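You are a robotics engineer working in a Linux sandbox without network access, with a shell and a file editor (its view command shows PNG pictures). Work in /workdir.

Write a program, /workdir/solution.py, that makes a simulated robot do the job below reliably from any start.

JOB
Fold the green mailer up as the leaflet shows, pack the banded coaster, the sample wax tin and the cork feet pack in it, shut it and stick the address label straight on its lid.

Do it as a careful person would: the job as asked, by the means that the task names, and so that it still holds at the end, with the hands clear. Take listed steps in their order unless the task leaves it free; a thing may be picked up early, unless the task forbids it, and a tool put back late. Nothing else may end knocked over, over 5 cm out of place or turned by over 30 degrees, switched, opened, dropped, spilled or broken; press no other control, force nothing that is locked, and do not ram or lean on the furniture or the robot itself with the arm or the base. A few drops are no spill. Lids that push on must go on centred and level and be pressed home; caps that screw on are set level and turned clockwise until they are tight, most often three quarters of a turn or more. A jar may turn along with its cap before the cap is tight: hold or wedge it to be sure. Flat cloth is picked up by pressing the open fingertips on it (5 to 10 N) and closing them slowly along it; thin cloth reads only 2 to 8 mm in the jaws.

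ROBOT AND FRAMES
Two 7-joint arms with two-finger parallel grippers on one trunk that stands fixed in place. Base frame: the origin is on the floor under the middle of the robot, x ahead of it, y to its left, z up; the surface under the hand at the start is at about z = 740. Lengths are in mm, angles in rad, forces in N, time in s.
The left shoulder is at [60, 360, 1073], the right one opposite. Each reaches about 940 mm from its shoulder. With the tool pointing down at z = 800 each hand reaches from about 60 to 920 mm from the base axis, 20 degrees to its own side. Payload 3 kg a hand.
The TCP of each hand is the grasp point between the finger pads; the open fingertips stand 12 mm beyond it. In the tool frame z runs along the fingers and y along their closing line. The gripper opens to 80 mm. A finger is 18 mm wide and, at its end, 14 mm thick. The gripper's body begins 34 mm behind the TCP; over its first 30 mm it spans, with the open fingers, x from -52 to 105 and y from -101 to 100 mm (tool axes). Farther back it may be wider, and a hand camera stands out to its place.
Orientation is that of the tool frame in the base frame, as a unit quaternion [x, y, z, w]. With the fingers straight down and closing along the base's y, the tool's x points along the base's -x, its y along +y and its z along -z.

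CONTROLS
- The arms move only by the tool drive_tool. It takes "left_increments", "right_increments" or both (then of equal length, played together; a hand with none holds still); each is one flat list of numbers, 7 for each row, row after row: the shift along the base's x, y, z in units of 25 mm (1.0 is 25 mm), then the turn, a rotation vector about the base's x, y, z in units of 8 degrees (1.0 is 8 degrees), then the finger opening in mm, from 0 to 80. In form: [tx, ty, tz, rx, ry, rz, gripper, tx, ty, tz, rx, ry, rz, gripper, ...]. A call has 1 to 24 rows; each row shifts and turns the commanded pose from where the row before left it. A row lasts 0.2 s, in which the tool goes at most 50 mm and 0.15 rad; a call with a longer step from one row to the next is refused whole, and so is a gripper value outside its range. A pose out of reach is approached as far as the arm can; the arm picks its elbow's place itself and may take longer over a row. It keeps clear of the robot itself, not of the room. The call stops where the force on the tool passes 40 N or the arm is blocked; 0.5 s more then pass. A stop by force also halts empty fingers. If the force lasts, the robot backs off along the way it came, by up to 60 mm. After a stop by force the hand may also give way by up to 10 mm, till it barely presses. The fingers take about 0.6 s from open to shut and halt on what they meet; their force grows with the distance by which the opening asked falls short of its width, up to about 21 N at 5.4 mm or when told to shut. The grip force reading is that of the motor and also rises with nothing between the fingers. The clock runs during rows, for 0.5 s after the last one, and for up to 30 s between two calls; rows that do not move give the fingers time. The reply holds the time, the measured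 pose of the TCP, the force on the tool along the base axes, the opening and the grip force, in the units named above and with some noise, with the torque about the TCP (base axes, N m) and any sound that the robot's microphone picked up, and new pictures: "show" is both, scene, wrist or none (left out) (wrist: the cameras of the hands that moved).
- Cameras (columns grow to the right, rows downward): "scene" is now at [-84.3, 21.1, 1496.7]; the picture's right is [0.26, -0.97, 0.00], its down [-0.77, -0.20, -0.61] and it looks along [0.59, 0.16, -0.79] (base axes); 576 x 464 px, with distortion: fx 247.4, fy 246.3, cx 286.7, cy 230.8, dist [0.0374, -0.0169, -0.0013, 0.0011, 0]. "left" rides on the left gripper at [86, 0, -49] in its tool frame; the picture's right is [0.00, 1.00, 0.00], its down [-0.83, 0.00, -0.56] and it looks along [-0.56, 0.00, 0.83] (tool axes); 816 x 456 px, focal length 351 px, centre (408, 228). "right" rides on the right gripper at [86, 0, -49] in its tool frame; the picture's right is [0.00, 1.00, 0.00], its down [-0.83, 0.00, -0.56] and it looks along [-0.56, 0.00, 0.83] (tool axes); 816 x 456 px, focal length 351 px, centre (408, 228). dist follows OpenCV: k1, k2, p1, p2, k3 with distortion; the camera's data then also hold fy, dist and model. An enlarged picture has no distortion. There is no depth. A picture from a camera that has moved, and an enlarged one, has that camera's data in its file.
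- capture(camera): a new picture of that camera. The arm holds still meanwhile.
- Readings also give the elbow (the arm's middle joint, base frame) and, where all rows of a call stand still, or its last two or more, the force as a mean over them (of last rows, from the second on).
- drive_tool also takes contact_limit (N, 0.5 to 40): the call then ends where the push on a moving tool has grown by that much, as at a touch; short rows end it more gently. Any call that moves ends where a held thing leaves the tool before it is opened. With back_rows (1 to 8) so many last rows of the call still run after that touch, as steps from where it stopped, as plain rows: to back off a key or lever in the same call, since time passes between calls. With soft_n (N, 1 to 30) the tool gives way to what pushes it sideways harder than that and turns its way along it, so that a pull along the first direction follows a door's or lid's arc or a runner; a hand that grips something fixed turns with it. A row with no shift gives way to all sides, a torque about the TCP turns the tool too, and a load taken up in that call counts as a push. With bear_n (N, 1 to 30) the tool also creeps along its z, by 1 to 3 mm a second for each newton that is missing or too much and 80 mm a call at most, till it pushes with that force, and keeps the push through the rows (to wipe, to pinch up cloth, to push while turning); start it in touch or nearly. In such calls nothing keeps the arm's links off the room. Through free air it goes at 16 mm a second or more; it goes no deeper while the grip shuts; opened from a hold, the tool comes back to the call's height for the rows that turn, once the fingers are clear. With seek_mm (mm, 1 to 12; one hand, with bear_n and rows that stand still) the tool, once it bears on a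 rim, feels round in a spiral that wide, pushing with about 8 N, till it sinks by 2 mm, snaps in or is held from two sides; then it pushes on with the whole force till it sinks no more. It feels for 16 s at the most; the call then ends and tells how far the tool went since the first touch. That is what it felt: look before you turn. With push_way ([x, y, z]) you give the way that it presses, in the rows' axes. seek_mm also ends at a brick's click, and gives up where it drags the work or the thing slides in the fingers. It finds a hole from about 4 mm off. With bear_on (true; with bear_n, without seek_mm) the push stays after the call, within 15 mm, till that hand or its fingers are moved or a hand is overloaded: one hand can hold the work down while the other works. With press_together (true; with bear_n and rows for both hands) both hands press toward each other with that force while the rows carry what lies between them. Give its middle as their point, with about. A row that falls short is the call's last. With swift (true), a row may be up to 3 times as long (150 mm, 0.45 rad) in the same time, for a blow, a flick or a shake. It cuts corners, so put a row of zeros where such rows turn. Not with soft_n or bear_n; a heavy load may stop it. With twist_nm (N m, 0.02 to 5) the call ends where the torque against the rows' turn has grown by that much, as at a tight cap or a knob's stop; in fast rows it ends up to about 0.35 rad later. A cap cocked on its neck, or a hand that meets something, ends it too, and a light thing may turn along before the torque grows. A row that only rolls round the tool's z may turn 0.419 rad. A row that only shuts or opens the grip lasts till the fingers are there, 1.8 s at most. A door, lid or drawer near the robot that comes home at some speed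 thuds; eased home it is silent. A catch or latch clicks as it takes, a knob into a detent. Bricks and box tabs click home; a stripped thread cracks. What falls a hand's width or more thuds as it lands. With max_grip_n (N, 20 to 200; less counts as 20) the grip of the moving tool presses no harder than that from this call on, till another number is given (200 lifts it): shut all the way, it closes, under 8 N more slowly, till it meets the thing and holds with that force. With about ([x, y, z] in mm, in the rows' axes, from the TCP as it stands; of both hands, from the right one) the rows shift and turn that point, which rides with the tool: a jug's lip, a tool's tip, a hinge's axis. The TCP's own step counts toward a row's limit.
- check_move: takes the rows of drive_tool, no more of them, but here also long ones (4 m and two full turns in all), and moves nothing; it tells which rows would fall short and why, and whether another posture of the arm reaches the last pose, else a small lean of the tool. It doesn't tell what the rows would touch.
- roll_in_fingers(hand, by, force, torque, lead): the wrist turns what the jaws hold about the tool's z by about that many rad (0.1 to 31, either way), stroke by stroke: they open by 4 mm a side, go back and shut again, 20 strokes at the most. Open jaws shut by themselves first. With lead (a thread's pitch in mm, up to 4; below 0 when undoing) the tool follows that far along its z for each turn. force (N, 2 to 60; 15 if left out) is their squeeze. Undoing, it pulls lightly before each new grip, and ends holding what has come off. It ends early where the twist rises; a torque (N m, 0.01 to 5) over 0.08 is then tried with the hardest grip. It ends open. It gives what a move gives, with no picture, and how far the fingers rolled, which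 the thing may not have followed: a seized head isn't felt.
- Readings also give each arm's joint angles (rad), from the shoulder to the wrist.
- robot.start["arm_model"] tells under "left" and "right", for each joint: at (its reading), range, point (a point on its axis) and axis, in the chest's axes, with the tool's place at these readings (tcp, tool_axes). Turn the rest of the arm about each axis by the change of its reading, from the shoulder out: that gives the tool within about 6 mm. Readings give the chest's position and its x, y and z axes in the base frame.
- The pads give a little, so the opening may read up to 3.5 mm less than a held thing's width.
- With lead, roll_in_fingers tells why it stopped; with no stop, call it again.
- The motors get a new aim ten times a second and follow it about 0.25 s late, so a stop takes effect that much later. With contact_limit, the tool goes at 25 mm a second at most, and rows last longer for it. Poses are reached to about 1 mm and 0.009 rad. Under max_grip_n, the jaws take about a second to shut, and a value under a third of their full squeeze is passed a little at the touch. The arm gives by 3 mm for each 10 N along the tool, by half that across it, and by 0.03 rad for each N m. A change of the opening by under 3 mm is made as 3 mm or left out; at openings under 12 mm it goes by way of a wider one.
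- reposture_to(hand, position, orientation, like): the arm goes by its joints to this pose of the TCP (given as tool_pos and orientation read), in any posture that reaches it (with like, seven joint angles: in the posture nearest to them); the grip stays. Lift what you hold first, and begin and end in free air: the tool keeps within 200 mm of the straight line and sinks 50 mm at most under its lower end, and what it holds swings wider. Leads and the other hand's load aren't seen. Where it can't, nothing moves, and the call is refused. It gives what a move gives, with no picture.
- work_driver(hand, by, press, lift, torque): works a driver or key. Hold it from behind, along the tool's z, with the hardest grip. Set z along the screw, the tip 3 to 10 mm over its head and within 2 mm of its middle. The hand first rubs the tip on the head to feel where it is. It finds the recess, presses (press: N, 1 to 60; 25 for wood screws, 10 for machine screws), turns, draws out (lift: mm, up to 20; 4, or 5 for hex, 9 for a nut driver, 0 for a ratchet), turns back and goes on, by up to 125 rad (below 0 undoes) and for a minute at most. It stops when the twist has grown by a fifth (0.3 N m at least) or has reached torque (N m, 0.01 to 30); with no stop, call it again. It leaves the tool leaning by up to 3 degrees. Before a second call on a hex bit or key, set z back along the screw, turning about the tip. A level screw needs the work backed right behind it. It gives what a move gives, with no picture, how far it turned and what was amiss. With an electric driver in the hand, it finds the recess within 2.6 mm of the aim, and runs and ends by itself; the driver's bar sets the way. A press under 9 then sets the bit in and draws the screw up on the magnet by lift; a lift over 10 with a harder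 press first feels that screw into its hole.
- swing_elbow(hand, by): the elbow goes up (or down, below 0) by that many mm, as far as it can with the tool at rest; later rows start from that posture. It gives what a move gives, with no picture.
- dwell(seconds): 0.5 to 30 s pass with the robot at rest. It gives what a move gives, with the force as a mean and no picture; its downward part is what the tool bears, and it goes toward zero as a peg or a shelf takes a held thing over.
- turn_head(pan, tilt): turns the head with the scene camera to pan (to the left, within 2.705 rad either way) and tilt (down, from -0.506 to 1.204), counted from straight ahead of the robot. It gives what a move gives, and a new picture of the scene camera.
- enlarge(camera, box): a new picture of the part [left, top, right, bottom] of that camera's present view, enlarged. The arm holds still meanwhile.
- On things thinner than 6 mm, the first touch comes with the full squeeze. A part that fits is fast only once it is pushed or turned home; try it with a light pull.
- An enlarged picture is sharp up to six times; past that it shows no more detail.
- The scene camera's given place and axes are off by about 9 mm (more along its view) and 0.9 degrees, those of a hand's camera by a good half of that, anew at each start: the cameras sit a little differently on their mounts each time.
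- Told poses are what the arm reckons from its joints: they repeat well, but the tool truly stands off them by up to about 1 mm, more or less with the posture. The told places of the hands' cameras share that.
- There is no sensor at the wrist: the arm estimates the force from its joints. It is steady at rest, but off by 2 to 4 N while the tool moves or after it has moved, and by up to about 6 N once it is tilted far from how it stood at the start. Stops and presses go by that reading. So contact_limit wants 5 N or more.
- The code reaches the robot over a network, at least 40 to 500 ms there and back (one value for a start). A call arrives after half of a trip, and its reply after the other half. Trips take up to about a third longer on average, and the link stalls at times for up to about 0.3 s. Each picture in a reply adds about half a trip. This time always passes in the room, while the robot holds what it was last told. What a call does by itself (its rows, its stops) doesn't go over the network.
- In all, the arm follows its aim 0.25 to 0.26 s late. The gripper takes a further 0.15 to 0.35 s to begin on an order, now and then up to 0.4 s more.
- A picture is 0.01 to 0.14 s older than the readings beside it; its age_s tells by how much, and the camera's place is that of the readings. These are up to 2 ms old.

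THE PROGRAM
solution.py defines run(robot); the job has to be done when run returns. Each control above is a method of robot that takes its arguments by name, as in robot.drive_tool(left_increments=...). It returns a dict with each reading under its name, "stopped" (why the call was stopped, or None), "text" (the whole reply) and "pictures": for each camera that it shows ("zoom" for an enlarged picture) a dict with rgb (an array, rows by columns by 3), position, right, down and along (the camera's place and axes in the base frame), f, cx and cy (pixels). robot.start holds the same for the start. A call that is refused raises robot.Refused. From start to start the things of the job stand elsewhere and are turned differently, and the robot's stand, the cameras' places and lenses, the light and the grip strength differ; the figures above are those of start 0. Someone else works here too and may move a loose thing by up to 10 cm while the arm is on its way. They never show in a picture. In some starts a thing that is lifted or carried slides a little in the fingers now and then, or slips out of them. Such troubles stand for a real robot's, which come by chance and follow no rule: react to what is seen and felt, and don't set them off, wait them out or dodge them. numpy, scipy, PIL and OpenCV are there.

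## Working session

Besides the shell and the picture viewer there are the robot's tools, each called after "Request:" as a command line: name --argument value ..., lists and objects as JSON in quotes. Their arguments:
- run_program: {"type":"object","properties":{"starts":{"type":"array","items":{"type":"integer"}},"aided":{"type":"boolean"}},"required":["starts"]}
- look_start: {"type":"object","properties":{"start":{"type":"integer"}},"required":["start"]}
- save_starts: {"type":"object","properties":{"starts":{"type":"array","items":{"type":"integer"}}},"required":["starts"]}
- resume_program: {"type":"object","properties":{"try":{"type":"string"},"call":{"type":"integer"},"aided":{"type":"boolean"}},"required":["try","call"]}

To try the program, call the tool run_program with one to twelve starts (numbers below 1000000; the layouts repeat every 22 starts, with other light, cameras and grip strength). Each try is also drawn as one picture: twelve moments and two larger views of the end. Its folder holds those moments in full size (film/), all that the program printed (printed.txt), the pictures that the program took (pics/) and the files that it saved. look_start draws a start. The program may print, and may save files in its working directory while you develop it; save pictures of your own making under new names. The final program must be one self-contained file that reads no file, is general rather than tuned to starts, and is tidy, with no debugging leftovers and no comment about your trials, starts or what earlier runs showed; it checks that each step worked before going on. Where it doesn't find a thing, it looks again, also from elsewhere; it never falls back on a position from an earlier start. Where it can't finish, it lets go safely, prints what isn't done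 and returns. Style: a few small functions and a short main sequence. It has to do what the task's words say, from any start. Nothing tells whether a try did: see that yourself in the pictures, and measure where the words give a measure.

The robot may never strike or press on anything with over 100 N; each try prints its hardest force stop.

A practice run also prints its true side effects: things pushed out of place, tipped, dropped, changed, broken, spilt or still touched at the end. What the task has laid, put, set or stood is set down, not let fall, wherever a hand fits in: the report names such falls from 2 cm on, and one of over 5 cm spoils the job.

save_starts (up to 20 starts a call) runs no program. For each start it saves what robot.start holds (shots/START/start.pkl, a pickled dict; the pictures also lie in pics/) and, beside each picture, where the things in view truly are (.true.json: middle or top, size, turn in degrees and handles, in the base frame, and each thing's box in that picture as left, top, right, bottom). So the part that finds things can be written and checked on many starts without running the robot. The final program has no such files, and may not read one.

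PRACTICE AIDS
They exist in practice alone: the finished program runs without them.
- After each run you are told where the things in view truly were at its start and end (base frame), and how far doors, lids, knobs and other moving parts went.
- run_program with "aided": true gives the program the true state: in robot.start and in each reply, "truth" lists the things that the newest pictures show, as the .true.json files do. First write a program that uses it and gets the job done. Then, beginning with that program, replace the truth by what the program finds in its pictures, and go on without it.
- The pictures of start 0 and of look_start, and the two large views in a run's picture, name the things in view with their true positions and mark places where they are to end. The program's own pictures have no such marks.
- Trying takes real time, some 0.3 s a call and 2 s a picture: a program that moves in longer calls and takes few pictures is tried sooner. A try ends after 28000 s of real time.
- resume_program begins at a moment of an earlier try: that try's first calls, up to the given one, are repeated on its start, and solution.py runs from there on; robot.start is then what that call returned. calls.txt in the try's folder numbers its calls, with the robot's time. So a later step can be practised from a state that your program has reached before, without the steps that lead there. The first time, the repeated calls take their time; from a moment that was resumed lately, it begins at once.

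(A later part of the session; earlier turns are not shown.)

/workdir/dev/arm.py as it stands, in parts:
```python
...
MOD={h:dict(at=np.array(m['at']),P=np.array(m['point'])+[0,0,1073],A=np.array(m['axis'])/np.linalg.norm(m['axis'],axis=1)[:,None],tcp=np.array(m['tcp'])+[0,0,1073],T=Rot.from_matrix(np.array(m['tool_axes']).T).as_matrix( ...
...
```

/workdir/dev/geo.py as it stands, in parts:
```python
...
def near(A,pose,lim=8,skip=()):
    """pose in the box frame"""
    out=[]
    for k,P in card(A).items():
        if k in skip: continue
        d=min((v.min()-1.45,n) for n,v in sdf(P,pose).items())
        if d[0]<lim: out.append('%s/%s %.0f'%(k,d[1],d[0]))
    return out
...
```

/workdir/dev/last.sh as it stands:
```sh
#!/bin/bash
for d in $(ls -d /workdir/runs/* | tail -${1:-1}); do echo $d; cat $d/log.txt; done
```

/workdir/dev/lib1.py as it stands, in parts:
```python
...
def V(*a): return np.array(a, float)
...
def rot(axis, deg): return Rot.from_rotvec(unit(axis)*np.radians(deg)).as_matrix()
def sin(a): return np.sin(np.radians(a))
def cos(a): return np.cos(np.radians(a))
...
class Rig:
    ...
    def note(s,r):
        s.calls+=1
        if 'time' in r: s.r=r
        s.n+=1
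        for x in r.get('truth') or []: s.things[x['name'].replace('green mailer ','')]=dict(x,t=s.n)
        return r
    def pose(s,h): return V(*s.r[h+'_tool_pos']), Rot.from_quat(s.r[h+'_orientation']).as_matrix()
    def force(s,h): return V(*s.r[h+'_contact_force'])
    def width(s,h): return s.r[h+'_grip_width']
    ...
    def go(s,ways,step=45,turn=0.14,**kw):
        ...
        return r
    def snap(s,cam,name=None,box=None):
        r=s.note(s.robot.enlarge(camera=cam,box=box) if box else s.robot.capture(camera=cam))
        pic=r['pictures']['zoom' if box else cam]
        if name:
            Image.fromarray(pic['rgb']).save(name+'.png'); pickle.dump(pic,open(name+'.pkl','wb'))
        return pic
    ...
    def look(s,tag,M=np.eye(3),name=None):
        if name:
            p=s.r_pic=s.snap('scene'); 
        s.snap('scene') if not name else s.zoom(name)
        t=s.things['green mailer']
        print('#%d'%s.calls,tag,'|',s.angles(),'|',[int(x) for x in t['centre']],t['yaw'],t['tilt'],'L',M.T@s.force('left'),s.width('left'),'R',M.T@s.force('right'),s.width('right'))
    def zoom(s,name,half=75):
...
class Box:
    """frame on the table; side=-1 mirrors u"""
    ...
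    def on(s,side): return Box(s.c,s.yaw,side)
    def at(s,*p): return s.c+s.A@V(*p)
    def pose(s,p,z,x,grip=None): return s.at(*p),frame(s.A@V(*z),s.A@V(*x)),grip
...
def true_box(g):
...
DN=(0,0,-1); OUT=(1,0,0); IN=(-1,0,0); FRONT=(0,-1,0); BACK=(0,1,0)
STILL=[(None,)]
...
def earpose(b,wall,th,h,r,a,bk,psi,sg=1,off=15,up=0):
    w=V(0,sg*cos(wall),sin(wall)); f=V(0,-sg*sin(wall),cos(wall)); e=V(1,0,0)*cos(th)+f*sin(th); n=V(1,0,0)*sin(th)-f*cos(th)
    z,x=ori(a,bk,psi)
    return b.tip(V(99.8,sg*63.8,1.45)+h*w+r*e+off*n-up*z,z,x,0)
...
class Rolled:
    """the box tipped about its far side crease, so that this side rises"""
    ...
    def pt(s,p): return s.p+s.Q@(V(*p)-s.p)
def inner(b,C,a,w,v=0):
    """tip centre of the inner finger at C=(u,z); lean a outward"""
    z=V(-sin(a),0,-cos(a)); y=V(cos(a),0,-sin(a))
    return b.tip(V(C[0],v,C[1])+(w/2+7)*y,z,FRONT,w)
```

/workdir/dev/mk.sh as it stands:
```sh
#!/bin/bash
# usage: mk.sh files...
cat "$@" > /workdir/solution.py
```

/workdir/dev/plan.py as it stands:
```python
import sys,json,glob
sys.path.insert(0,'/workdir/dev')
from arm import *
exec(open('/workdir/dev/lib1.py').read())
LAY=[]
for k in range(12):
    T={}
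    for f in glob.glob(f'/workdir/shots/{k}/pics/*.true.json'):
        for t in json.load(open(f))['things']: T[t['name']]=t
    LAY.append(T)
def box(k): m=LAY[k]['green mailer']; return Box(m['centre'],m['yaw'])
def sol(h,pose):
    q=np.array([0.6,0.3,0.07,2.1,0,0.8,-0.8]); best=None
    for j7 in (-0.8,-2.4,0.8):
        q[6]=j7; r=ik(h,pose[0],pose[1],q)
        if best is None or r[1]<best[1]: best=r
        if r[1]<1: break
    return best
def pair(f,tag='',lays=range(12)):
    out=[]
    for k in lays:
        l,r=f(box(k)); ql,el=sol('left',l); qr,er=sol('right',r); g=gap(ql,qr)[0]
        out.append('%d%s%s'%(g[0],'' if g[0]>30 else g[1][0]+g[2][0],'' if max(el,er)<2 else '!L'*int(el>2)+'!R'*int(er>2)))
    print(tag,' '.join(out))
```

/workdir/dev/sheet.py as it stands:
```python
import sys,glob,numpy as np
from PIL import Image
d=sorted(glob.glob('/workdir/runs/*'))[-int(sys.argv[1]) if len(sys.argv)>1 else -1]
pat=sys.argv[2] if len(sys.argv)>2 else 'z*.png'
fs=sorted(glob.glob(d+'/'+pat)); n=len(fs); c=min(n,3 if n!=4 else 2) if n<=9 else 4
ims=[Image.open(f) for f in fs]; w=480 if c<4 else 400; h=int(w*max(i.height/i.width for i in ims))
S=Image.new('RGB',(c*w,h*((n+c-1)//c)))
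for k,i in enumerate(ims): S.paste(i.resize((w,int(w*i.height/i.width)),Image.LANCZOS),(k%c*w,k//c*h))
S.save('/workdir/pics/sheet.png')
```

```bash
cd /workdir; for r in 040 042 043 044; do echo == $r; grep -E '^#' runs/${r}_start1/log.txt | cut -c1-135; done
```

```text
== 040
#3 72 | BW=70 L=1 | [456, 77, 804] -99.0 72 L [ 0.2 -2.5 26.2] 80.0 R [-2.2 -4.5  4.2] 2.5
#5 pin | BW=72 | [456, 77, 803] -99.0 72 L [ 0.4 -2.  25.6] 80.0 R [-1.2 -5.   7.9] 2.5
#7 H off | BW=62 FW=7 | [465, 75, 803] -99.0 65 L [ 0.9  1.3 -1.3] 80.0 R [ 0.4 -0.5  3.6] 2.4
#9 (85, 85) | BW=74 FW=11 | [483, 73, 803] -99.0 74 L [ 1.5  0.8 -0.3] 80.0 R [-1.4 -3.8  9.3] 2.4
#11 (100, 95) | BW=89 FW=6 | [500, 70, 805] -99.0 89 L [1.2 0.3 0. ] 80.0 R [ 1.6 -3.  10.4] 2.4
#13 (115, 105) | BW=103 FW=3 | [516, 67, 804] -99.0 103 L [1.  0.3 0.2] 80.0 R [-1.6 -2.8  7.2] 2.5
#15 (130, 108) | BW=117 FW=-9 | [531, 65, 799] -99.0 117 L [ 0.7  0.1 -0.2] 80.0 R [ 1.8  4.8 18.4] 2.5
#18 (145, 108) | BW=137 FW=-28 ROW=-2 | [522, 65, 785] -99.0 138 L [ 0.7 -0.2 -0.4] 80.0 R [ 1.4  0.4 14.6] 2.5
#20 (157, 110) | BW=138 FW=-29 L=3 ROW=-2 | [529, 65, 786] -99.0 140 L [ 0.3 -0.2 -0.3] 80.0 R [ 0.7 -0.4 10.3] 2.5
#22 (166, 112) | BW=138 FW=-30 L=3 ROW=-2 | [535, 64, 786] -99.0 141 L [-0.2 -0.1 -0.1] 80.0 R [ 1.  -0.4 10.9] 2.5
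#25 (172, 115) | BW=138 FW=-28 L=3 ROW=-2 | [540, 64, 786] -99.0 141 L [-0.3  0.9  0.8] 80.0 R [-0.2 -0.3 11.8] 2.5
#27 held | BW=138 FW=-28 L=3 ROW=-2 | [540, 64, 786] -99.0 141 L [-0.6  0.9  0.9] 80.0 R [ 0.  -0.2 12.1] 2.5
#29 (157, 110) | BW=137 FW=-27 ROW=-2 | [541, 63, 786] -99.0 137 L [-1.   0.5  0.8] 80.0 R [ 1.8  0.5 10.1] 2.5
#31 (140, 108) | BW=137 FW=-28 ROW=-2 | [522, 66, 785] -99.0 137 L [-0.4 -0.1  0.3] 80.0 R [-0.2  2.8 12. ] 2.5
#33 (122, 105) | BW=122 FW=-17 ROW=-1 | [511, 67, 796] -99.0 122 L [-0.4 -0.6  0.4] 80.0 R [-1.3 -0.5  1.1] 2.5
#35 (110, 100) | BW=111 FW=-11 ROW=-1 | [499, 69, 802] -99.0 111 L [-0.5  0.1 -0.2] 80.0 R [-1.5  1.4  2.1] 2.4
#37 pin | BW=112 FW=-12 ROW=-1 | [500, 69, 801] -99.0 112 L [-0.6  0.  -0.2] 80.0 R [0.1 2.3 4.9] 2.4
#39 (97, 95) | BW=100 FW=-5 LOW=-1 ROW=-1 | [486, 72, 805] -99.0 100 L [-0.1  0.2 -0.1] 80.0 R [2.  2.8 9.6] 2.4
#41 (85, 88) | BW=88 FW=-1 LOW=-1 ROW=-1 | [472, 74, 805] -99.0 88 L [ 0.5  0.8 -0.7] 80.0 R [-0.6  1.2  5.3] 2.4
#43 (72, 85) | BW=75 FW=9 | [457, 77, 804] -99.0 75 L [ 0.6  0.7 -0.6] 80.0 R [-1.5 -0.3  4.5] 2.4
#46 55 | BW=63 FW=26 | [438, 79, 796] -99.0 57 L [ 0.6  1.  -0.7] 80.0 R [-1.8  3.   5.3] 2.4
#48 35 | BW=63 FW=51 | [424, 82, 779] -99.0 35 L [ 0.7  0.9 -0.7] 80.0 R [-0.9  1.5  4.7] 2.5
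#50 15 | BW=63 FW=73 | [415, 83, 759] -99.0 16 L [ 0.5  0.8 -0.7] 80.0 R [1.  0.3 5.3] 2.5
#53 0 | BW=63 FW=88 | [412, 83, 742] -99.0 0 L [ 0.5  0.7 -0.5] 80.0 R [ 0.3 -0.5  2.7] 2.5
== 042
#3 FW | BW=63 FW=123 | [412, 82, 742] -99.0 0 L [ 0.1  1.  -1.4] 80.0 R [ 1.  -2.2  4.2] 2.5
#6 FW | BW=65 FW=88 | [411, 82, 742] -99.0 1 L [-0.1  0.2 -0.5] 80.0 R [-0.6  0.7  0.6] 2.5
#9 front | BW=66 FW=88 | [412, 82, 742] -99.0 0 L [-0.3  0.2  0.9] 0.0 R [1.3 0.3 2.7] 2.5
#11 30 | BW=66 FW=88 LFE=32 | [412, 81, 742] -100.0 0 L [ 0.  -2.2  1.1] 0.0 R [0.6 1.  2.2] 2.5
#13 60 | BW=66 FW=88 LFE=60 | [412, 81, 742] -100.0 0 L [-0.6 -2.  -1.3] 0.0 R [ 1.4 -1.2  3.3] 2.5
#15 90 | BW=66 FW=88 LFE=85 | [412, 81, 742] -100.0 0 L [-0.6 -1.6 -0.2] 0.0 R [ 1.4 -0.3  3.2] 2.5
#17 120 | BW=66 FW=88 LFE=123 | [412, 81, 742] -99.0 0 L [-1.5 -0.4 -0.6] 0.0 R [ 2.5 -0.5  1.9] 2.5
#20 rel | BW=66 FW=88 LFE=62 | [412, 82, 742] -99.0 0 L [-0.5 -0.8 -0.5] 0.0 R [0.6 0.4 2.6] 2.4
#24 back | BW=53 FW=90 LBE=-6 | [407, 80, 742] -99.0 0 L [-11.6  11.7  17.1] 0.0 R [ 5.8 -7.3  4.6] 2.5
#26 0 | BW=72 FW=89 LBE=9 LFE=62 LLW=-2 LOW=1 | [408, 80, 742] -99.0 0 L [-4.3  0.3  6.2] 0.0 R [ 6.4 -3.4  5.2] 2.5
#29 30 | BW=84 FW=88 LBE=20 LFE=62 LLW=-2 | [411, 82, 742] -99.0 0 L [-1.3  0.8 -0.7] 0.0 R [ 2.7 -0.3  1.7] 2.5
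#31 60 | BW=79 FW=90 LBE=50 LFE=62 LLW=-2 | [411, 82, 744] -99.0 2 L [-1.7 -1.6 -1.1] 0.0 R [-0.2 -0.8  1.3] 2.4
#33 90 | BW=75 FW=90 LBE=91 LFE=62 LLW=-2 | [411, 82, 744] -99.0 1 L [-4.   0.4 -1.3] 0.0 R [ 2.1 -0.6  0.9] 2.4
#36 120 | BW=74 FW=88 LBE=123 LFE=62 LLW=-2 | [411, 82, 742] -99.0 0 L [-1.9 -0.7  0.2] 0.0 R [ 2.1 -0.7  2. ] 2.4
#38 rel | BW=71 FW=88 LBE=62 LFE=62 LLW=-2 | [411, 82, 742] -99.0 0 L [-0.6 -1.  -0.9] 0.0 R [-0.7  0.7  1.3] 2.4
#41 rel | BW=71 FW=88 LBE=62 LFE=62 | [411, 82, 742] -99.0 0 L [ 0.1 -1.1  0.1] 0.0 R [ 0.9 -1.2  1.6] 2.4
== 043
#51 end | BW=70 FW=88 LBE=62 LFE=89 | [412, 82, 742] -99.0 0 L [-0.5 -0.6 -1.1] 0.0 R [-1.1  0.9  2.3] 2.5
== 044
#4 back | BW=68 FW=87 LBE=62 LFE=89 LLW=-2 | [412, 82, 742] -99.0 0 L [-0.5 -1.5 -0.2] 0.0 R [ 1.6 -0.   2.5] 2.5
#7 149 | BW=69 FW=87 LBE=142 LFE=89 LLW=-2 | [412, 82, 742] -99.0 0 L [-2.1 -1.2 -0.9] 0.0 R [ 0.9  0.7 -0.1] 2.5
#10 rel | BW=67 FW=87 LBE=83 LFE=89 LLW=-2 | [412, 82, 742] -99.0 0 L [-2.4 -1.9 -1.2] 0.0 R [-0.2  1.   2.2] 2.5
#13 ready | BW=68 FW=87 LBE=83 LFE=89 | [412, 82, 742] -99.0 0 L [-0.2 -1.1  0.6] 0.0 R [0.2 0.8 1.1] 2.5
#16 rolled | BW=68 FW=90 LBE=83 LFE=89 RIW=4 ROW=2 RWT=8 | [409, 51, 779] -99.0 13 L [-1.4 -1.  -1. ] 0.0 R [-0.8 -0.4  3.7] 2.8
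```

```bash
cd /workdir; cat > /tmp/t1.py <<'E'
exec(open('/workdir/dev/geo.py').read())
def bodyhold(b,w,vfar,tilt=5,zc=63.5,u=85):
    z=V(0,sin(tilt),-cos(tilt)); y=V(0,cos(tilt),sin(tilt))
    return None
A=dict(FW=88,BW=66)
for th,du in ((-25,60),(-25,30),(-25,0),(0,0)):
    p=earpose(O,66,th,35,52,27,-15,0,1,15); p=(p[0]+V(du,0,0),)+p[1:]
    print(th,du,p[0],near(A,p,15))
for th,psi,a,bk,r in ((0,0,27,-15,52),(30,10,27,-15,52),(60,35,22,-12,50),(90,55,15,-8,48),(120,60,15,-5,46),(153,60,15,-5,46)):
    p=earpose(O,72,th,36,r,a,bk,psi,1,15); print(th,p[0],near(dict(FW=88,BW=72,RBE=th,RFE=89),p,10))
    pair(lambda b:(b.on(-1).pose((70,-63.8,58.5),DN,OUT,0),earpose(b,72,th,36,r,a,bk,psi,1,15)),'  gap')
for th in (-10,90,149):
    pair(lambda b:(b.on(-1).pose((70,-63.8,58.5),DN,OUT,0),earpose(b,88,th,42,45,0,0,30,-1,14)),'front gap')
for C,a,w in (((60,100),20,70),((52,62),15,66),((58,42),0,52),((88,30),-10,16)):
    pair(lambda b:(b.on(-1).pose((85,-48,28),DN,OUT,30),inner(b,C,a,w,-5)),'roll gap R')
    pair(lambda b:(inner(b.on(-1),C,a,w,-5),b.pose((85,-48,28),DN,OUT,30)),'roll gap L')
E
python3 /tmp/t1.py
```

```text
-25 60 [205.9 107.7  29.4] []
-25 30 [175.9 107.7  29.4] ['RBE/F+ 10', 'RW/block 8']
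-25 0 [145.9 107.7  29.4] ['RBE/F+ -8', 'RW/block -5']
0 0 [157.1  89.   37.7] ['RBE/f+ -7', 'RW/Body 4']
0 [157.1  86.4  41.5] ['RBE/f+ -7', 'RW/Body 5']
  gap 135 158 156 149 158 147 174!R 141 144 157 142 150
30 [157.6  59.8  50.1] ['RBE/f+ -4']
  gap 129 152 150 142 152 143 186!R 135 138 151 136 143
60 [142.2  38.6  57.7] ['RBE/f+ -2']
  gap 97 115 97 100 108 101 131 95 96 106 96 100
90 [117.9  27.7  62. ] ['RBE/f+ -1']
  gap 67 70 71 45 47 46 82 49 49 47 47 46
120 [92.9 28.9 61.9] ['RBE/f+ 1']
  gap 49 55 55 25lw 33 25lw 55 31 31 31 28lw 26lw
153 [68.7 41.3 57.8] ['L/block 6', 'RBE/f- 5', 'RW/Body -6']
  gap 29lw 30bb 30bb 7lw 16lw 7lw 30bb 11lw 12lw 13lw 9lw 7lw
front gap 107 110 110 81 110 73 90 102 102 110 92 98
front gap 68 82 82 30lw 82 24lw 82 48 55 82 39 45
front gap 37 37 37 6lw 37 -1lw 37 23lw 30lw 37 14lw 21lw
roll gap R 74 74 74 69 74 68 74 74 74 74 73 71
roll gap L 71 68 73 71 71 74 67 74 74 74 74 74
roll gap R 58 58 58 40 57 38 58 51 51 54 46 43
roll gap L 39 36 47 55 40 58 35 40 57 46 58 58
roll gap R 41 41 41 29lw 41 23lw 41 41 41 41 37 41
roll gap L 41 41 41 41 41 41 41 41 41 41 41 41
roll gap R 37 37 37 37 37 37 37 37 37 37 37 37
roll gap L 37 37 37 37 37 37 37 37 37 37 37 37
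```

```bash
cd /workdir; cat > dev/st.py <<'E'
def lean(a): return (-sin(a),0,-cos(a))
def fw_hold(h,rho=0,fw=88,u=72,a=20,grip=0,up=0):
    Q=rot((-1,0,0),fw-90); z=Q@V(*lean(a))
    return Rolled(h,rho).pose(V(u,-63.8,1.45)+Q@V(0,0,54)-up*z,z,Q@V(*OUT),grip)
def take_fw(g,h):
    g.go({h.side:[fw_hold(h,0,78,grip=50,up=90)]}); g.go({h.side:[fw_hold(h,0,78,grip=50),fw_hold(h,0,78,grip=0)]},step=20)
    g.go({h.side:[fw_hold(h,0,88)]},step=5)
def leave_fw(g,h):
    g.go({h.side:[fw_hold(h,0,80),(None,None,44),(None,),fw_hold(h,0,80,grip=44,up=90)]},step=20)
def park(h): return h.pose((240,-30,260),DN,(1,-1,0))
def ears(g,b,S,st):
    h=b.on(S)
    F=lambda th,r=45,up=0: earpose(h,88,th,42,r,0,0,30,-1,14,up)
    g.go({S:[F(-12,38,100)]}); g.go({S:[F(-12,38)]+[F(t) for t in (15,40,65,90,115,135,149)]},step=12); st('F149'); g.note(g.robot.dwell(seconds=4))
    g.go({S:[F(t) for t in (120,90,65)]+[F(65,up=90)]},step=20); st('rel')
    B=lambda th,psi,a,bk,r,up=0,wall=72: earpose(h,wall,th,36,r,a,bk,psi,1,15,up)
    p=B(-25,0,27,-15,52,wall=66); out=lambda du,dz=0: (p[0]+h.A@V(du,0,dz),p[1],0)
    g.go({S:[h.pose((215,20,150),lean(27),OUT),out(55,60),out(55)]}); g.go({S:[out(20)]},step=12); st('behind','behind')
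    for a in ((0,0,27,-15,52),(30,10,27,-15,52),(60,35,22,-12,50),(90,55,15,-8,48),(120,60,15,-5,46),(138,60,15,-5,46),(152,60,15,-5,46)):
        g.go({S:[B(*a)]},step=12); st(a[0])
    g.note(g.robot.dwell(seconds=4))
    g.go({S:[B(t,60,15,-5,46) for t in (130,100,65)]+[B(65,60,15,-5,46,100)]},step=20); st('rel','ears')
def flap_up(g,b,S,st):
    h=b.on(S); o=b.on(-S)
    def hold(rho): return fw_hold(o,-0,88) if rho==0 else Tipped(o,rho)
    def Tipped(o,rho):
        p,R,w=fw_hold(o,0,88); Q=rot(h.A@V(0,-1,0)*S,rho); c=h.at(-172,0,0); return c+Q@(p-c),Q@R,w
    g.go({S:[inner(h,(275,190),15,0)]})
    g.go({-S:[hold(r) for r in (8,16,24)]},step=8); st('rolled','rolled')
    def tip(rho,ow,d=120,a=15,w=0): return inner(h,Rolled(h,rho).pt((103.2+d*cos(ow)+9*sin(ow),0,1.5+d*sin(ow)-9*cos(ow)))[::2],a,w,-5)
    g.go({S:[inner(h,(235,140),15,0,-5)]},step=15); st('by')
    for rho,ow in ((24,5),(22,20),(16,35),(8,50),(0,65),(0,80),(0,90)):
        g.go({S:[tip(rho,ow)],-S:[hold(rho)]},step=12); st((rho,ow),'s%d'%ow if ow in (90,) else None)
E
cat > dev/j1.py <<'E'
def main(g):
    b=Box((412,82),-99); M=b.M
    def st(tag,name=None): g.look(tag,M,name)
    g.go({-1:[park(b.on(-1))]})
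    g.go({1:[(None,None,44),(None,),b.pose((45,-64,160),DN,OUT),park(b)]}); st('free')
    b=true_box(g)
    take_fw(g,b.on(-1)); st('held'); b=true_box(g)
    ears(g,b,1,st)
    b=true_box(g); print(b.c,b.yaw)
    flap_up(g,b,1,st)
E
dev/mk.sh dev/lib1.py dev/st.py dev/j1.py; grep -n drive runs/044_start1/calls.txt | tail -4
```

```text
193:193 291.6 s drive_tool
197:197 303.9 s drive_tool
199:199 305.4 s drive_tool
202:202 307.8 s drive_tool
```

Request:
resume_program --try "044_start1" --call 199 --aided true

```text
start 1: the program ran to its end; ended at 356 s after 39 calls; force stops 1, the hardest at 40 N; side effects: pk box front is still touched; picture: runs/052_start1/film.png
truly, at the start (base frame, mm): green mailer middle [410.0, 85.0, 741.0], turned -99.0 degrees; banded coaster middle [322.0, 318.0, 791.0], turned -90.0 degrees; green mailer inside top [414.0, 84.0, 743.0], turned -99.0 degrees; sample wax tin middle [341.0, 425.0, 748.0], turned -175.0 degrees; cork feet pack middle [503.0, 432.0, 748.0], turned 126.0 degrees; address label middle [426.0, -325.0, 815.0], turned -77.0 degrees; green mailer left inner wall middle [443.0, 292.0, 741.0], turned to 0.0 degrees (shut 90.0, open 0.0); green mailer left wall top middle [437.0, 257.0, 741.0], turned to 0.0 degrees (shut 90.0, open 0.0); coaster stand middle [322.0, 318.0, 748.0], turned -80.0 degrees; green mailer tuck flap middle [693.0, 40.0, 741.0], turned to -0.0 degrees (shut 90.0, open 0.0); green mailer right lid wing middle [584.0, -61.0, 741.0], turned to 0.0 degrees (shut 90.0, open 0.0); green mailer left outer wall middle [432.0, 220.0, 741.0], turned to 0.0 degrees (shut 90.0, open 0.0); green mailer lid middle [601.0, 55.0, 741.0], turned to -0.0 degrees (shut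 90.0, open 0.0); green mailer left front ear middle [335.0, 227.0, 741.0], turned to -0.0 degrees (shut 90.0, open 0.0); green mailer left back ear middle [525.0, 197.0, 741.0], turned to 0.0 degrees (shut 90.0, open 0.0); mailer leaflet middle [650.0, -335.0, 873.0], turned -94.0 degrees
truly, at the end (base frame, mm): green mailer middle [413.0, 83.0, 742.0], turned -99.0 degrees; banded coaster middle [322.0, 318.0, 791.0], turned -90.0 degrees; green mailer inside top [417.0, 83.0, 743.0], turned -99.0 degrees; sample wax tin middle [341.0, 425.0, 748.0], turned -175.0 degrees; cork feet pack middle [503.0, 432.0, 748.0], turned 126.0 degrees; address label middle [426.0, -325.0, 815.0], turned -77.0 degrees; green mailer left front ear middle [393.0, 188.0, 775.0], turned to 88.8 degrees (shut 90.0, open 0.0); green mailer front wall middle [348.0, 94.0, 775.0], turned to 87.3 degrees (shut 90.0, open 0.0); green mailer left outer wall middle [435.0, 219.0, 742.0], turned to 0.5 degrees (shut 90.0, open 0.0); green mailer left back ear middle [480.0, 177.0, 783.0], turned to 83.2 degrees (shut 90.0, open 0.0); green mailer left wall top middle [440.0, 255.0, 742.0], turned to -0.0 degrees (shut 90.0, open 0.0); green mailer back wall middle [490.0, 71.0, 772.0], turned to 65.5 degrees (shut 90.0, open 0.0); green mailer left inner wall middle [446.0, 291.0, 742.0], turned to -0.0 degrees (shut 90.0, open 0.0); coaster stand middle [322.0, 318.0, 748.0], turned -80.0 degrees; green mailer right front ear middle [360.0, -11.0, 776.0], turned to 85.9 degrees (shut 90.0, open 0.0); green mailer right inner wall middle [379.0, -124.0, 742.0], turned to -0.0 degrees (shut 90.0, open 0.0)
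truly, parts that move: green mailer left inner wall turns from 90 (shut) to 0 (open) degrees: 0 at the start, 0 to 0 on the way, -0 at the end; green mailer left wall top turns from 90 (shut) to 0 (open) degrees: 0 at the start, 0 to 0 on the way, -0 at the end; green mailer tuck flap turns from 90 (shut) to 0 (open) degrees: -0 at the start, -0 to -0 on the way, -0 at the end; green mailer right lid wing turns from 90 (shut) to 0 (open) degrees: 0 at the start, 0 to 0.9 on the way, 0.8 at the end; green mailer left outer wall turns from 90 (shut) to 0 (open) degrees: 0 at the start, 0 to 0.5 on the way, 0.5 at the end; green mailer lid turns from 90 (shut) to 0 (open) degrees: -0 at the start, -0.3 to -0 on the way, -0.3 at the end; green mailer left front ear turns from 90 (shut) to 0 (open) degrees: -0 at the start, -0 to 88.9 on the way, 88.8 at the end; green mailer left back ear turns from 90 (shut) to 0 (open) degrees: 0 at the start, 0 to 83.3 on the way, 83.2 at the end
```

```bash
cd /workdir; dev/last.sh | cut -c1-200; python3 dev/sheet.py
```

```text
/workdir/runs/052_start1
#4 free | LBE=83 LFE=89 LLW=-2 | [412, 82, 741] -99.0 0 L [-0.3  0.1 -0.3] 0.0 R [-2.1 -1.4  2.8] 43.7
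#8 held | BW=68 FW=87 LBE=83 LFE=89 LLW=-1 | [413, 83, 742] -99.0 0 L [ 0.1 -2.4  1.7] 2.7 R [ 1.   0.2 -0.7] 43.7
#11 F149 | BW=68 FW=87 LBE=83 LFE=89 RFE=149 | [412, 83, 742] -99.0 0 L [-1.2 -1.7  0. ] 2.7 R [2.  0.5 1.7] 0.0
#14 rel | FW=87 LBE=83 LFE=89 RFE=86 | [412, 83, 742] -99.0 0 L [ 0.  -1.3  0. ] 2.7 R [-0.7  1.6  2.1] 0.0
NOTE 15 ['stopped in row 11 (right hand): the force on the tool passed its limit at 40 N (the readings are from after the stop); the commanded pose is now the m']
#18 behind | FW=87 LBE=83 LFE=89 | [413, 83, 742] -99.0 0 L [-1.  -1.6 -0.5] 2.7 R [0.7 1.6 1.3] 0.0
#20 0 | FW=87 LBE=83 LFE=89 RBE=16 RFE=86 RLW=1 | [415, 85, 743] -98.0 0 L [-2.7 -1.7  0.3] 2.7 R [ 2.4  1.  -0.5] 0.0
#22 30 | FW=88 LBE=83 LFE=89 RBE=35 RFE=86 RLW=1 | [412, 83, 743] -99.0 1 L [ 0.3 -1.6 -0.5] 2.7 R [ 1.9  0.8 -0.8] 0.0
#24 60 | FW=88 LBE=83 LFE=89 RBE=63 RFE=86 RLW=1 | [412, 83, 743] -99.0 1 L [ 0.3 -0.5 -0.2] 2.7 R [ 0.6 -0.  -0.2] 0.0
#26 90 | FW=88 LBE=83 LFE=89 RBE=92 RFE=86 RLW=1 | [413, 83, 742] -99.0 0 L [-0.4  0.   0.1] 2.7 R [1.5 0.  0.9] 0.0
#28 120 | BW=68 FW=87 LBE=83 LFE=89 RBE=118 RFE=86 RLW=1 | [413, 83, 742] -99.0 0 L [-1.2 -0.8  0.6] 2.7 R [2.7 0.  1.4] 0.0
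#30 138 | BW=67 FW=87 LBE=83 LFE=89 RBE=131 RFE=86 RLW=1 | [413, 83, 742] -99.0 0 L [-1.8 -0.7 -0.1] 2.7 R [ 3.1 -1.2  0.8] 0.0
#32 152 | BW=66 FW=87 LBE=83 LFE=89 RBE=141 RFE=86 RLW=1 | [413, 83, 742] -99.0 0 L [-1.4 -1.3 -0.5] 2.7 R [ 1.8 -1.2  2.1] 0.0
#36 rel | FW=87 LBE=83 LFE=89 RBE=81 RFE=86 RLW=1 | [413, 83, 742] -99.0 0 L [-1.3 -1.1 -0.2] 2.7 R [-0.1 -2.  -1.3] 0.0
[413.  83. 740.] -98.92800627080467
NOTE 37 ['right hand out of reach, approached as far as the arm can: row 4 (row 4: joint 5, 6 at its end (1 is at the shoulder); short by 23.0 mm and 0.087 rad)']
JOINTS [0.028, 0.218, 0.611, 2.742, 1.421, 0.173, -2.524] [-0.927, 0.344, 1.464, 2.37, 2.864, -0.571, -2.347]
#39 ABORT | BW=66 FW=87 LBE=83 LFE=89 RFE=86 | [413, 83, 742] -99.0 0 L [-1.5  1.2 -0.8] 2.7 R [-0.1 -0.1  0.4] 0.0
```

View /workdir/runs/052_start1/film.png

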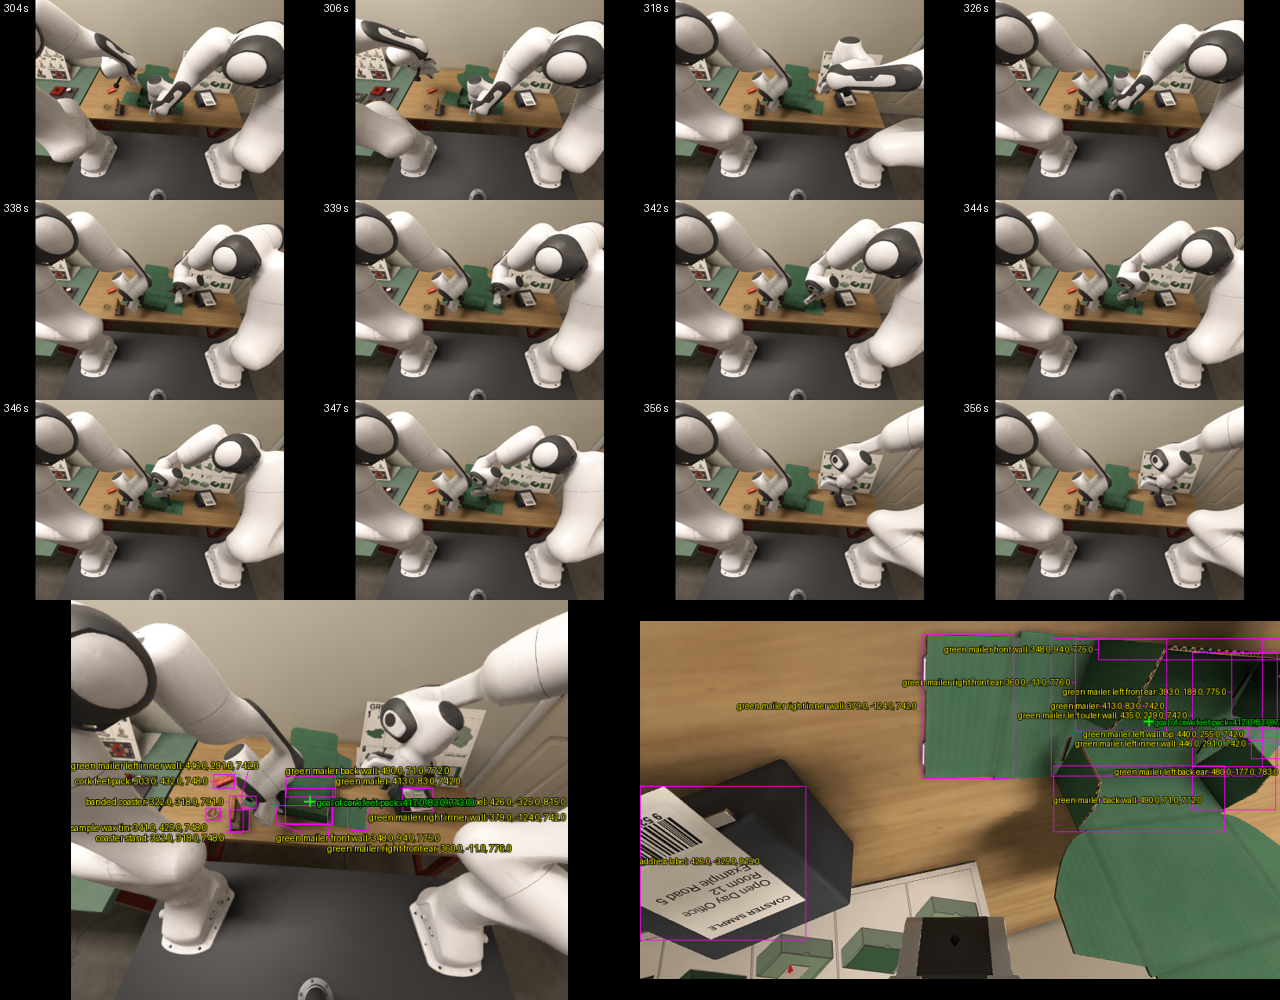

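View /workdir/pics/sheet.png

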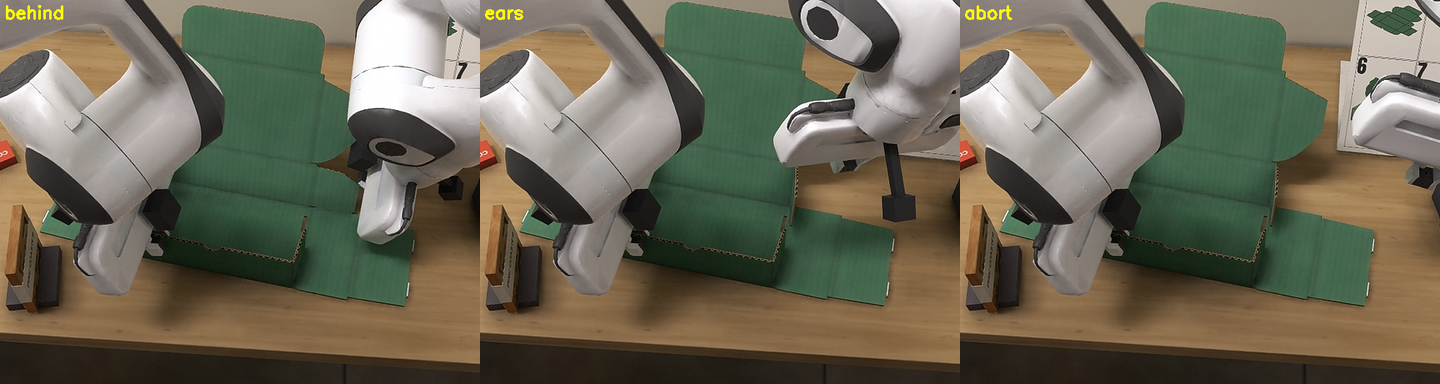

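```bash
cd /workdir; grep -n drive runs/052_start1/calls.txt | tail -5; python3 - <<'E'
import sys; sys.path.insert(0,'dev')
from arm import *
for h in MOD: print(h,MOD[h]['rng'].round(2).tolist(),MOD[h]['at'])
E
python3 - <<'E'
s=open('/workdir/dev/lib1.py').read()
s=s.replace("""    def snap(s,cam""","""    def home(s,S,pose,like=(0.5,0.1,0,2.2,0,0.8,-0.5)):
        h=HAND[S]; s.note(s.robot.reposture_to(hand=h,position=[float(x) for x in pose[0]],orientation=[float(x) for x in Rot.from_matrix(pose[1]).as_quat()],like=list(like))); s.cmd[h]=pose[:2]
        print('home',h,np.round(s.r[h+'_joint angles'],2).tolist())
    def snap(s,cam""")
s=s.replace("'R',M.T@s.force('right'),s.width('right'))","'R',M.T@s.force('right'),s.width('right'),'\\t\\t\\tJ',s.r['left_joint angles'],s.r['right_joint angles'])")
open('/workdir/dev/lib1.py','w').write(s)
E
cat > dev/last.sh <<'E'
#!/bin/bash
for d in $(ls -d /workdir/runs/* | tail -${1:-1}); do echo $d; cut -f1 $d/log.txt | cut -c1-${2:-220}; done
E
cat >> dev/st.py <<'E'
def under(h,w,vb,zb=63.5,tilt=5,u=85):
    """the hand's underside passes through (vb, zb) 80 mm behind the TCP"""
    z=V(0,sin(tilt),-cos(tilt)); y=V(0,cos(tilt),sin(tilt))
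    return h.pose(V(u,vb,zb)-80*y+35*z,z,OUT,w)
E
cat > dev/j2.py <<'E'
def main(g):
    b=Box((413,83),-99); M=b.M; S=1; h=b.on(S); o=b.on(-S)
    def st(tag,name=None): g.look(tag,M,name)
    g.home(1,inner(h,(235,220),0,0),(0.5,0.1,0,2.2,0,0.8,-1.2))
    flap_up(g,b,1,st)
    def roll(phi,a,w): return inner(h,(100-48*sin(phi)+5*cos(phi),72+48*cos(phi)+5*sin(phi)),a,w,-5)
    g.go({S:[roll(25,15,40)]},step=10); st(25)
    g.go({-S:[fw_hold(o,0,84),(None,None,80),(None,),(None,)]},step=20); st('let go')
    g.go({-S:[under(o,80,62,90)]},step=15); st('over','over')
    g.go({-S:[under(o,80,62,77)]},step=5); st('near')
    down=dict(bear_n=5,push_way=[0,0,-1])
    g.go({-S:STILL*3},**down); st('down'); print(o.A.T@(g.pose('left')[0]-b.c))
    for vb in (55,48,41,34):
        g.go({-S:[under(o,80,vb,77)]},step=4,**down); st(vb); print(o.A.T@(g.pose('left')[0]-b.c))
    for w in (60,45,35):
        g.go({-S:[(None,None,w)]*3},**down); st('w%d'%w,'w%d'%w if w==35 else None); print(o.A.T@(g.pose('left')[0]-b.c))
E
sed -i 's/g.go({S:\[inner(h,(275,190),15,0)\]})/g.go({S:[inner(h,(265,190),8,0,-5)]})/' dev/st.py
dev/mk.sh dev/lib1.py dev/st.py dev/j2.py
```

```text
226:226 344.8 s drive_tool
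228:228 345.9 s drive_tool
230:230 346.9 s drive_tool
233:233 354.3 s drive_tool
236:236 356.1 s drive_tool
left [[-2.86, 2.86], [-1.73, 1.73], [-2.86, 2.86], [0.1, 3.04], [-2.86, 2.86], [-0.58, 3.12], [-3.65, 2.08]] [ 0.02251 -0.51714 -0.01833  2.57995 -0.01012  1.07896  0.01187]
right [[-2.86, 2.86], [-1.73, 1.73], [-2.86, 2.86], [0.1, 3.04], [-2.86, 2.86], [-0.58, 3.12], [-3.65, 2.08]] [ 0.40823  0.44733  0.08133  1.41564 -0.03665  1.28002  0.49236]
```

Request:
resume_program --try "052_start1" --call 233 --aided true

```text
start 1: the program ran to its end; ended at 390 s after 49 calls; force stops 1, the hardest at 40 N; side effects: pk box front is still touched; picture: runs/053_start1/film.png
truly, at the start (base frame, mm): green mailer middle [410.0, 85.0, 741.0], turned -99.0 degrees; banded coaster middle [322.0, 318.0, 791.0], turned -90.0 degrees; green mailer inside top [414.0, 84.0, 743.0], turned -99.0 degrees; sample wax tin middle [341.0, 425.0, 748.0], turned -175.0 degrees; cork feet pack middle [503.0, 432.0, 748.0], turned 126.0 degrees; address label middle [426.0, -325.0, 815.0], turned -77.0 degrees; green mailer left inner wall middle [443.0, 292.0, 741.0], turned to 0.0 degrees (shut 90.0, open 0.0); green mailer left wall top middle [437.0, 257.0, 741.0], turned to 0.0 degrees (shut 90.0, open 0.0); coaster stand middle [322.0, 318.0, 748.0], turned -80.0 degrees; green mailer tuck flap middle [693.0, 40.0, 741.0], turned to -0.0 degrees (shut 90.0, open 0.0); green mailer right lid wing middle [584.0, -61.0, 741.0], turned to 0.0 degrees (shut 90.0, open 0.0); green mailer left outer wall middle [432.0, 220.0, 741.0], turned to 0.0 degrees (shut 90.0, open 0.0); green mailer lid middle [601.0, 55.0, 741.0], turned to -0.0 degrees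 (shut 90.0, open 0.0); green mailer left front ear middle [335.0, 227.0, 741.0], turned to -0.0 degrees (shut 90.0, open 0.0); green mailer left back ear middle [525.0, 197.0, 741.0], turned to 0.0 degrees (shut 90.0, open 0.0); mailer leaflet middle [650.0, -335.0, 873.0], turned -94.0 degrees
truly, at the end (base frame, mm): green mailer middle [465.0, 178.0, 741.0], turned -104.0 degrees; banded coaster middle [322.0, 318.0, 791.0], turned -90.0 degrees; green mailer inside top [468.0, 177.0, 743.0], turned -104.0 degrees; sample wax tin middle [341.0, 425.0, 748.0], turned -175.0 degrees; cork feet pack middle [506.0, 450.0, 748.0], turned 141.0 degrees; address label middle [426.0, -325.0, 815.0], turned -77.0 degrees; green mailer front wall middle [382.0, 198.0, 767.0], turned to 50.2 degrees (shut 90.0, open 0.0); green mailer right inner wall middle [421.0, 2.0, 814.0], turned to 1.2 degrees (shut 90.0, open 0.0); green mailer right front ear middle [379.0, 94.0, 785.0], turned to 85.9 degrees (shut 90.0, open 0.0); green mailer right wall top middle [427.0, 27.0, 789.0], turned to 1.2 degrees (shut 90.0, open 0.0); green mailer left front ear middle [428.0, 291.0, 785.0], turned to 88.2 degrees (shut 90.0, open 0.0); green mailer right outer wall middle [434.0, 53.0, 764.0], turned to 42.3 degrees (shut 90.0, open 0.0); green mailer right back ear middle [489.0, 64.0, 783.0], turned to 81.1 degrees (shut 90.0, open 0.0); green mailer back wall middle [540.0, 159.0, 772.0], turned to 65.7 degrees (shut 90.0, open 0.0); coaster stand middle [322.0, 318.0, 748.0], turned -80.0 degrees; green mailer right lid wing middle [551.0, 36.0, 860.0], turned to 0.8 degrees (shut 90.0, open 0.0)
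truly, parts that move: green mailer left inner wall turns from 90 (shut) to 0 (open) degrees: 0 at the start, 0 to 5.3 on the way, 5.2 at the end; green mailer left wall top turns from 90 (shut) to 0 (open) degrees: 0 at the start, 0 to 5.9 on the way, 1.1 at the end; green mailer tuck flap turns from 90 (shut) to 0 (open) degrees: -0 at the start, -0 to -0 on the way, -0 at the end; green mailer right lid wing turns from 90 (shut) to 0 (open) degrees: 0 at the start, 0 to 0.9 on the way, 0.8 at the end; green mailer left outer wall turns from 90 (shut) to 0 (open) degrees: 0 at the start, 0 to 12.2 on the way, 0.5 at the end; green mailer lid turns from 90 (shut) to 0 (open) degrees: -0 at the start, -0.3 to -0 on the way, -0.3 at the end; green mailer left front ear turns from 90 (shut) to 0 (open) degrees: -0 at the start, -0 to 88.9 on the way, 88.2 at the end; green mailer left back ear turns from 90 (shut) to 0 (open) degrees: 0 at the start, 0 to 83.3 on the way, 82.7 at the end
```

```bash
cd /workdir; dev/last.sh; python3 dev/sheet.py
```

```text
/workdir/runs/053_start1
home right [-0.68, -1.08, 1.23, 2.65, 1.04, 1.29, -0.04]
#6 rolled | BW=66 FW=81 LBE=83 LFE=88 LIW=5 LOW=12 LWT=6 RFE=86 | [415, 96, 803] -99.0 24 L [ 0.1 -0.2 -0.8] 2.7 R [-1.2  1.4  0.5] 0.0 
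#8 by | BW=66 FW=81 LBE=83 LFE=88 LIW=5 LOW=12 LWT=6 | [415, 96, 803] -99.0 24 L [ 0.4 -0.7 -0.9] 2.7 R [ 0.5 -0.2  2.5] 0.0 
#10 (24, 5) | FW=81 LBE=83 LFE=88 LOW=12 LWT=5 RBE=81 RFE=86 RIW=9 ROW=9 RWT=10 | [415, 99, 797] -99.0 22 L [-4.  -1.8 -1.6] 2.8 R [5.3 0.9 1.3] 0.0 
#12 (22, 20) | FW=83 LBE=83 LFE=88 LOW=9 LWT=5 RBE=81 RFE=86 RIW=9 ROW=19 RWT=10 | [415, 96, 797] -99.0 21 L [-2.1 -0.2  1. ] 2.7 R [ 1.1 -0.4  1. ] 0.0 
#14 (16, 35) | FW=83 LBE=83 LFE=88 LOW=7 LWT=4 RBE=81 RFE=86 RIW=9 ROW=33 RWT=10 | [414, 91, 779] -99.0 14 L [-1.8 -0.7 -1.6] 2.7 R [2.5 1.3 3.5] 0.0 
#16 (8, 50) | FW=84 LBE=83 LFE=88 LOW=4 LWT=1 RBE=81 RFE=86 RIW=8 ROW=47 RWT=9 | [414, 89, 756] -99.0 6 L [-2.5 -2.  -1.1] 2.7 R [-0.1  1.   5.7] 0.0 
#18 (0, 65) | FW=88 LBE=83 LFE=88 LWT=1 RBE=81 RFE=86 RIW=8 ROW=56 RWT=9 | [415, 85, 742] -98.0 0 L [-2.8  0.1  2.2] 2.7 R [ 4.1 -0.9  4.3] 0.0 
#20 (0, 80) | FW=88 LBE=83 LFE=88 RBE=82 RFE=88 RIW=6 RLW=1 ROW=74 RWT=7 | [415, 85, 742] -98.0 0 L [-1.8  0.5  1.5] 2.7 R [ 0.3 -0.8  1.3] 0.0 
#23 (0, 90) | FW=88 LBE=83 LFE=88 RBE=87 RFE=89 RIW=6 RLW=1 ROW=84 RWT=6 | [415, 85, 742] -98.0 0 L [-1.5  0.6  1.6] 2.7 R [1.3 0.  2. ] 0.0 
#25 25 | FW=88 LBE=83 LFE=88 RBE=92 RFE=90 RIW=13 RLW=1 ROW=90 RWT=14 | [415, 85, 742] -98.0 0 L [-2.   0.5  1.3] 2.7 R [1.4 0.5 5.1] 40.0 
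#27 let go | BW=66 FW=73 LFE=88 RBE=81 RFE=86 RIW=1 RLW=1 ROW=44 RWT=1 | [448, 181, 741] -106.0 0 L [-1.  -0.4 -0.2] 80.0 R [ 1.2 -1.1  2.2] 40.0 
#30 over | BW=66 FW=74 LBE=83 LFE=88 RBE=81 RFE=86 RIW=1 RLW=1 ROW=43 RWT=1 | [457, 181, 742] -105.0 0 L [-1.  -0.4  0.2] 80.0 R [1.1 0.7 0.7] 40.0 
#32 near | BW=66 FW=73 LBE=83 LFE=88 RBE=81 RFE=86 RIW=1 RLW=1 ROW=43 RWT=1 | [457, 181, 741] -105.0 0 L [-1.6 -1.9  3.5] 80.0 R [0.7 1.2 0.2] 40.0 
#34 down | BW=66 FW=72 LBE=83 LFE=88 RBE=81 RFE=86 RIW=1 RLW=1 ROW=43 RWT=1 | [457, 181, 741] -105.0 0 L [-1.9 -2.6  6.6] 80.0 R [1.9 1.4 0.2] 40.0 
[ 84.6 -15.3  34.9]
#36 55 | BW=66 FW=68 LBE=83 LFE=88 RBE=81 RFE=86 RIW=1 RLW=1 ROW=43 RWT=1 | [457, 180, 741] -105.0 0 L [-0.6  0.3  1. ] 80.0 R [ 1.8  0.9 -0.3] 40.0 
[ 84.6 -22.5  33.3]
#38 48 | BW=66 FW=64 LBE=83 LFE=88 RBE=81 RFE=86 RIW=1 RLW=1 ROW=43 RWT=1 | [457, 179, 741] -105.0 0 L [ 0.3 -0.2  0.3] 80.0 R [ 1.8  1.1 -0.4] 40.0 
[ 84.1 -29.2  31.3]
#40 41 | BW=66 FW=60 LFE=88 RBE=81 RFE=86 RIW=1 RLW=1 ROW=43 RWT=1 | [457, 179, 741] -105.0 0 L [0.  0.5 0.2] 80.0 R [ 1.8  1.1 -0.5] 40.0 
[ 84.4 -36.   29. ]
#42 34 | BW=66 FW=57 LFE=88 RBE=81 RFE=86 RIW=1 RLW=1 ROW=43 RWT=1 | [457, 179, 741] -105.0 0 L [-0.2  1.1 -0.3] 80.0 R [ 1.7  1.2 -0.5] 40.0 
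[ 84.  -43.1  26.9]
SHORT left [ -1.2  -0.5 -10.3] 0 [ 0.7  0.3 -0.1  2.8  0.6 -0.  -1.6]
#44 w60 | BW=66 FW=54 LFE=88 RBE=81 RFE=86 RIW=1 RLW=1 ROW=43 RWT=1 | [459, 178, 741] -104.0 0 L [-0.2 -1.1  2.3] 60.0 R [ 1.7  1.2 -0.5] 40.0 
[ 84.3 -43.7  24.9]
SHORT left [ -1.4  -0.9 -11.9] 0 [ 0.7  0.3 -0.1  2.8  0.6 -0.1 -1.6]
#46 w45 | BW=66 FW=52 LFE=88 RBE=81 RFE=86 RIW=1 RLW=1 ROW=42 RWT=1 | [462, 178, 741] -104.0 0 L [ 0.4 -1.7  2.9] 45.0 R [ 1.7  1.1 -0.5] 40.0 
[ 83.9 -43.9  23.3]
SHORT left [ -0.9  -0.5 -13.2] 0 [ 0.7  0.3 -0.1  2.8  0.6 -0.1 -1.6]
#49 w35 | BW=66 FW=50 LFE=88 RBE=81 RFE=86 RIW=1 RLW=1 ROW=42 RWT=1 | [465, 178, 741] -104.0 0 L [-0.9 -0.1  1. ] 35.0 R [ 1.6  1.  -0.4] 40.0 
[ 84.3 -43.4  22. ]
```

```bash
cd /workdir; python3 - <<'E'
s=open('/workdir/dev/st.py').read()
s=s[:s.index('def under')]
s+='''def deep(h,w,v,zb,tilt=3,a=10,u=86,rho=0):
    """underside at height zb above the wall's right end (u=100), TCP at v"""
    Q=rot((-1,0,0),tilt); z=Q@V(*lean(a))
    return Rolled(h,rho).pose(V(u,v,zb-35/cos(a)+(100-u)*np.tan(np.radians(a))),z,Q@V(*OUT),w)
'''
open('/workdir/dev/st.py','w').write(s)
E
cat > dev/j2.py <<'E'
def main(g):
    b=Box((413,83),-99); M=b.M; S=1; h=b.on(S); o=b.on(-S)
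    def st(tag,name=None): g.look(tag,M,name); print('    ',o.A.T@(g.pose('left')[0]-b.c),g.r['left_grasp_force'])
    g.home(1,inner(h,(235,220),0,0),(0.5,0.1,0,2.2,0,0.8,0.6))
    g.go({-S:[fw_hold(o,0,84),(None,None,80),(None,),deep(o,80,-60,88),deep(o,80,-28,88)]},step=15); st('open')
    g.go({-S:[deep(o,80,-28,80)]},step=5); st('near')
    down=dict(bear_n=5,push_way=[0,0,-1])
    g.go({-S:STILL*3},**down); st('down')
    for w in (66,52,38,24,12):
        g.go({-S:[deep(o,w,-66+w/2,80)]+STILL*2},step=4,**down); st(w)
    g.go({-S:[deep(o,0,-62.5,80)]+STILL*4},step=4,**down); st(0,'deep')
    g.snap('left','w')
E
dev/mk.sh dev/lib1.py dev/st.py dev/j2.py
```

```text
(no output)
```

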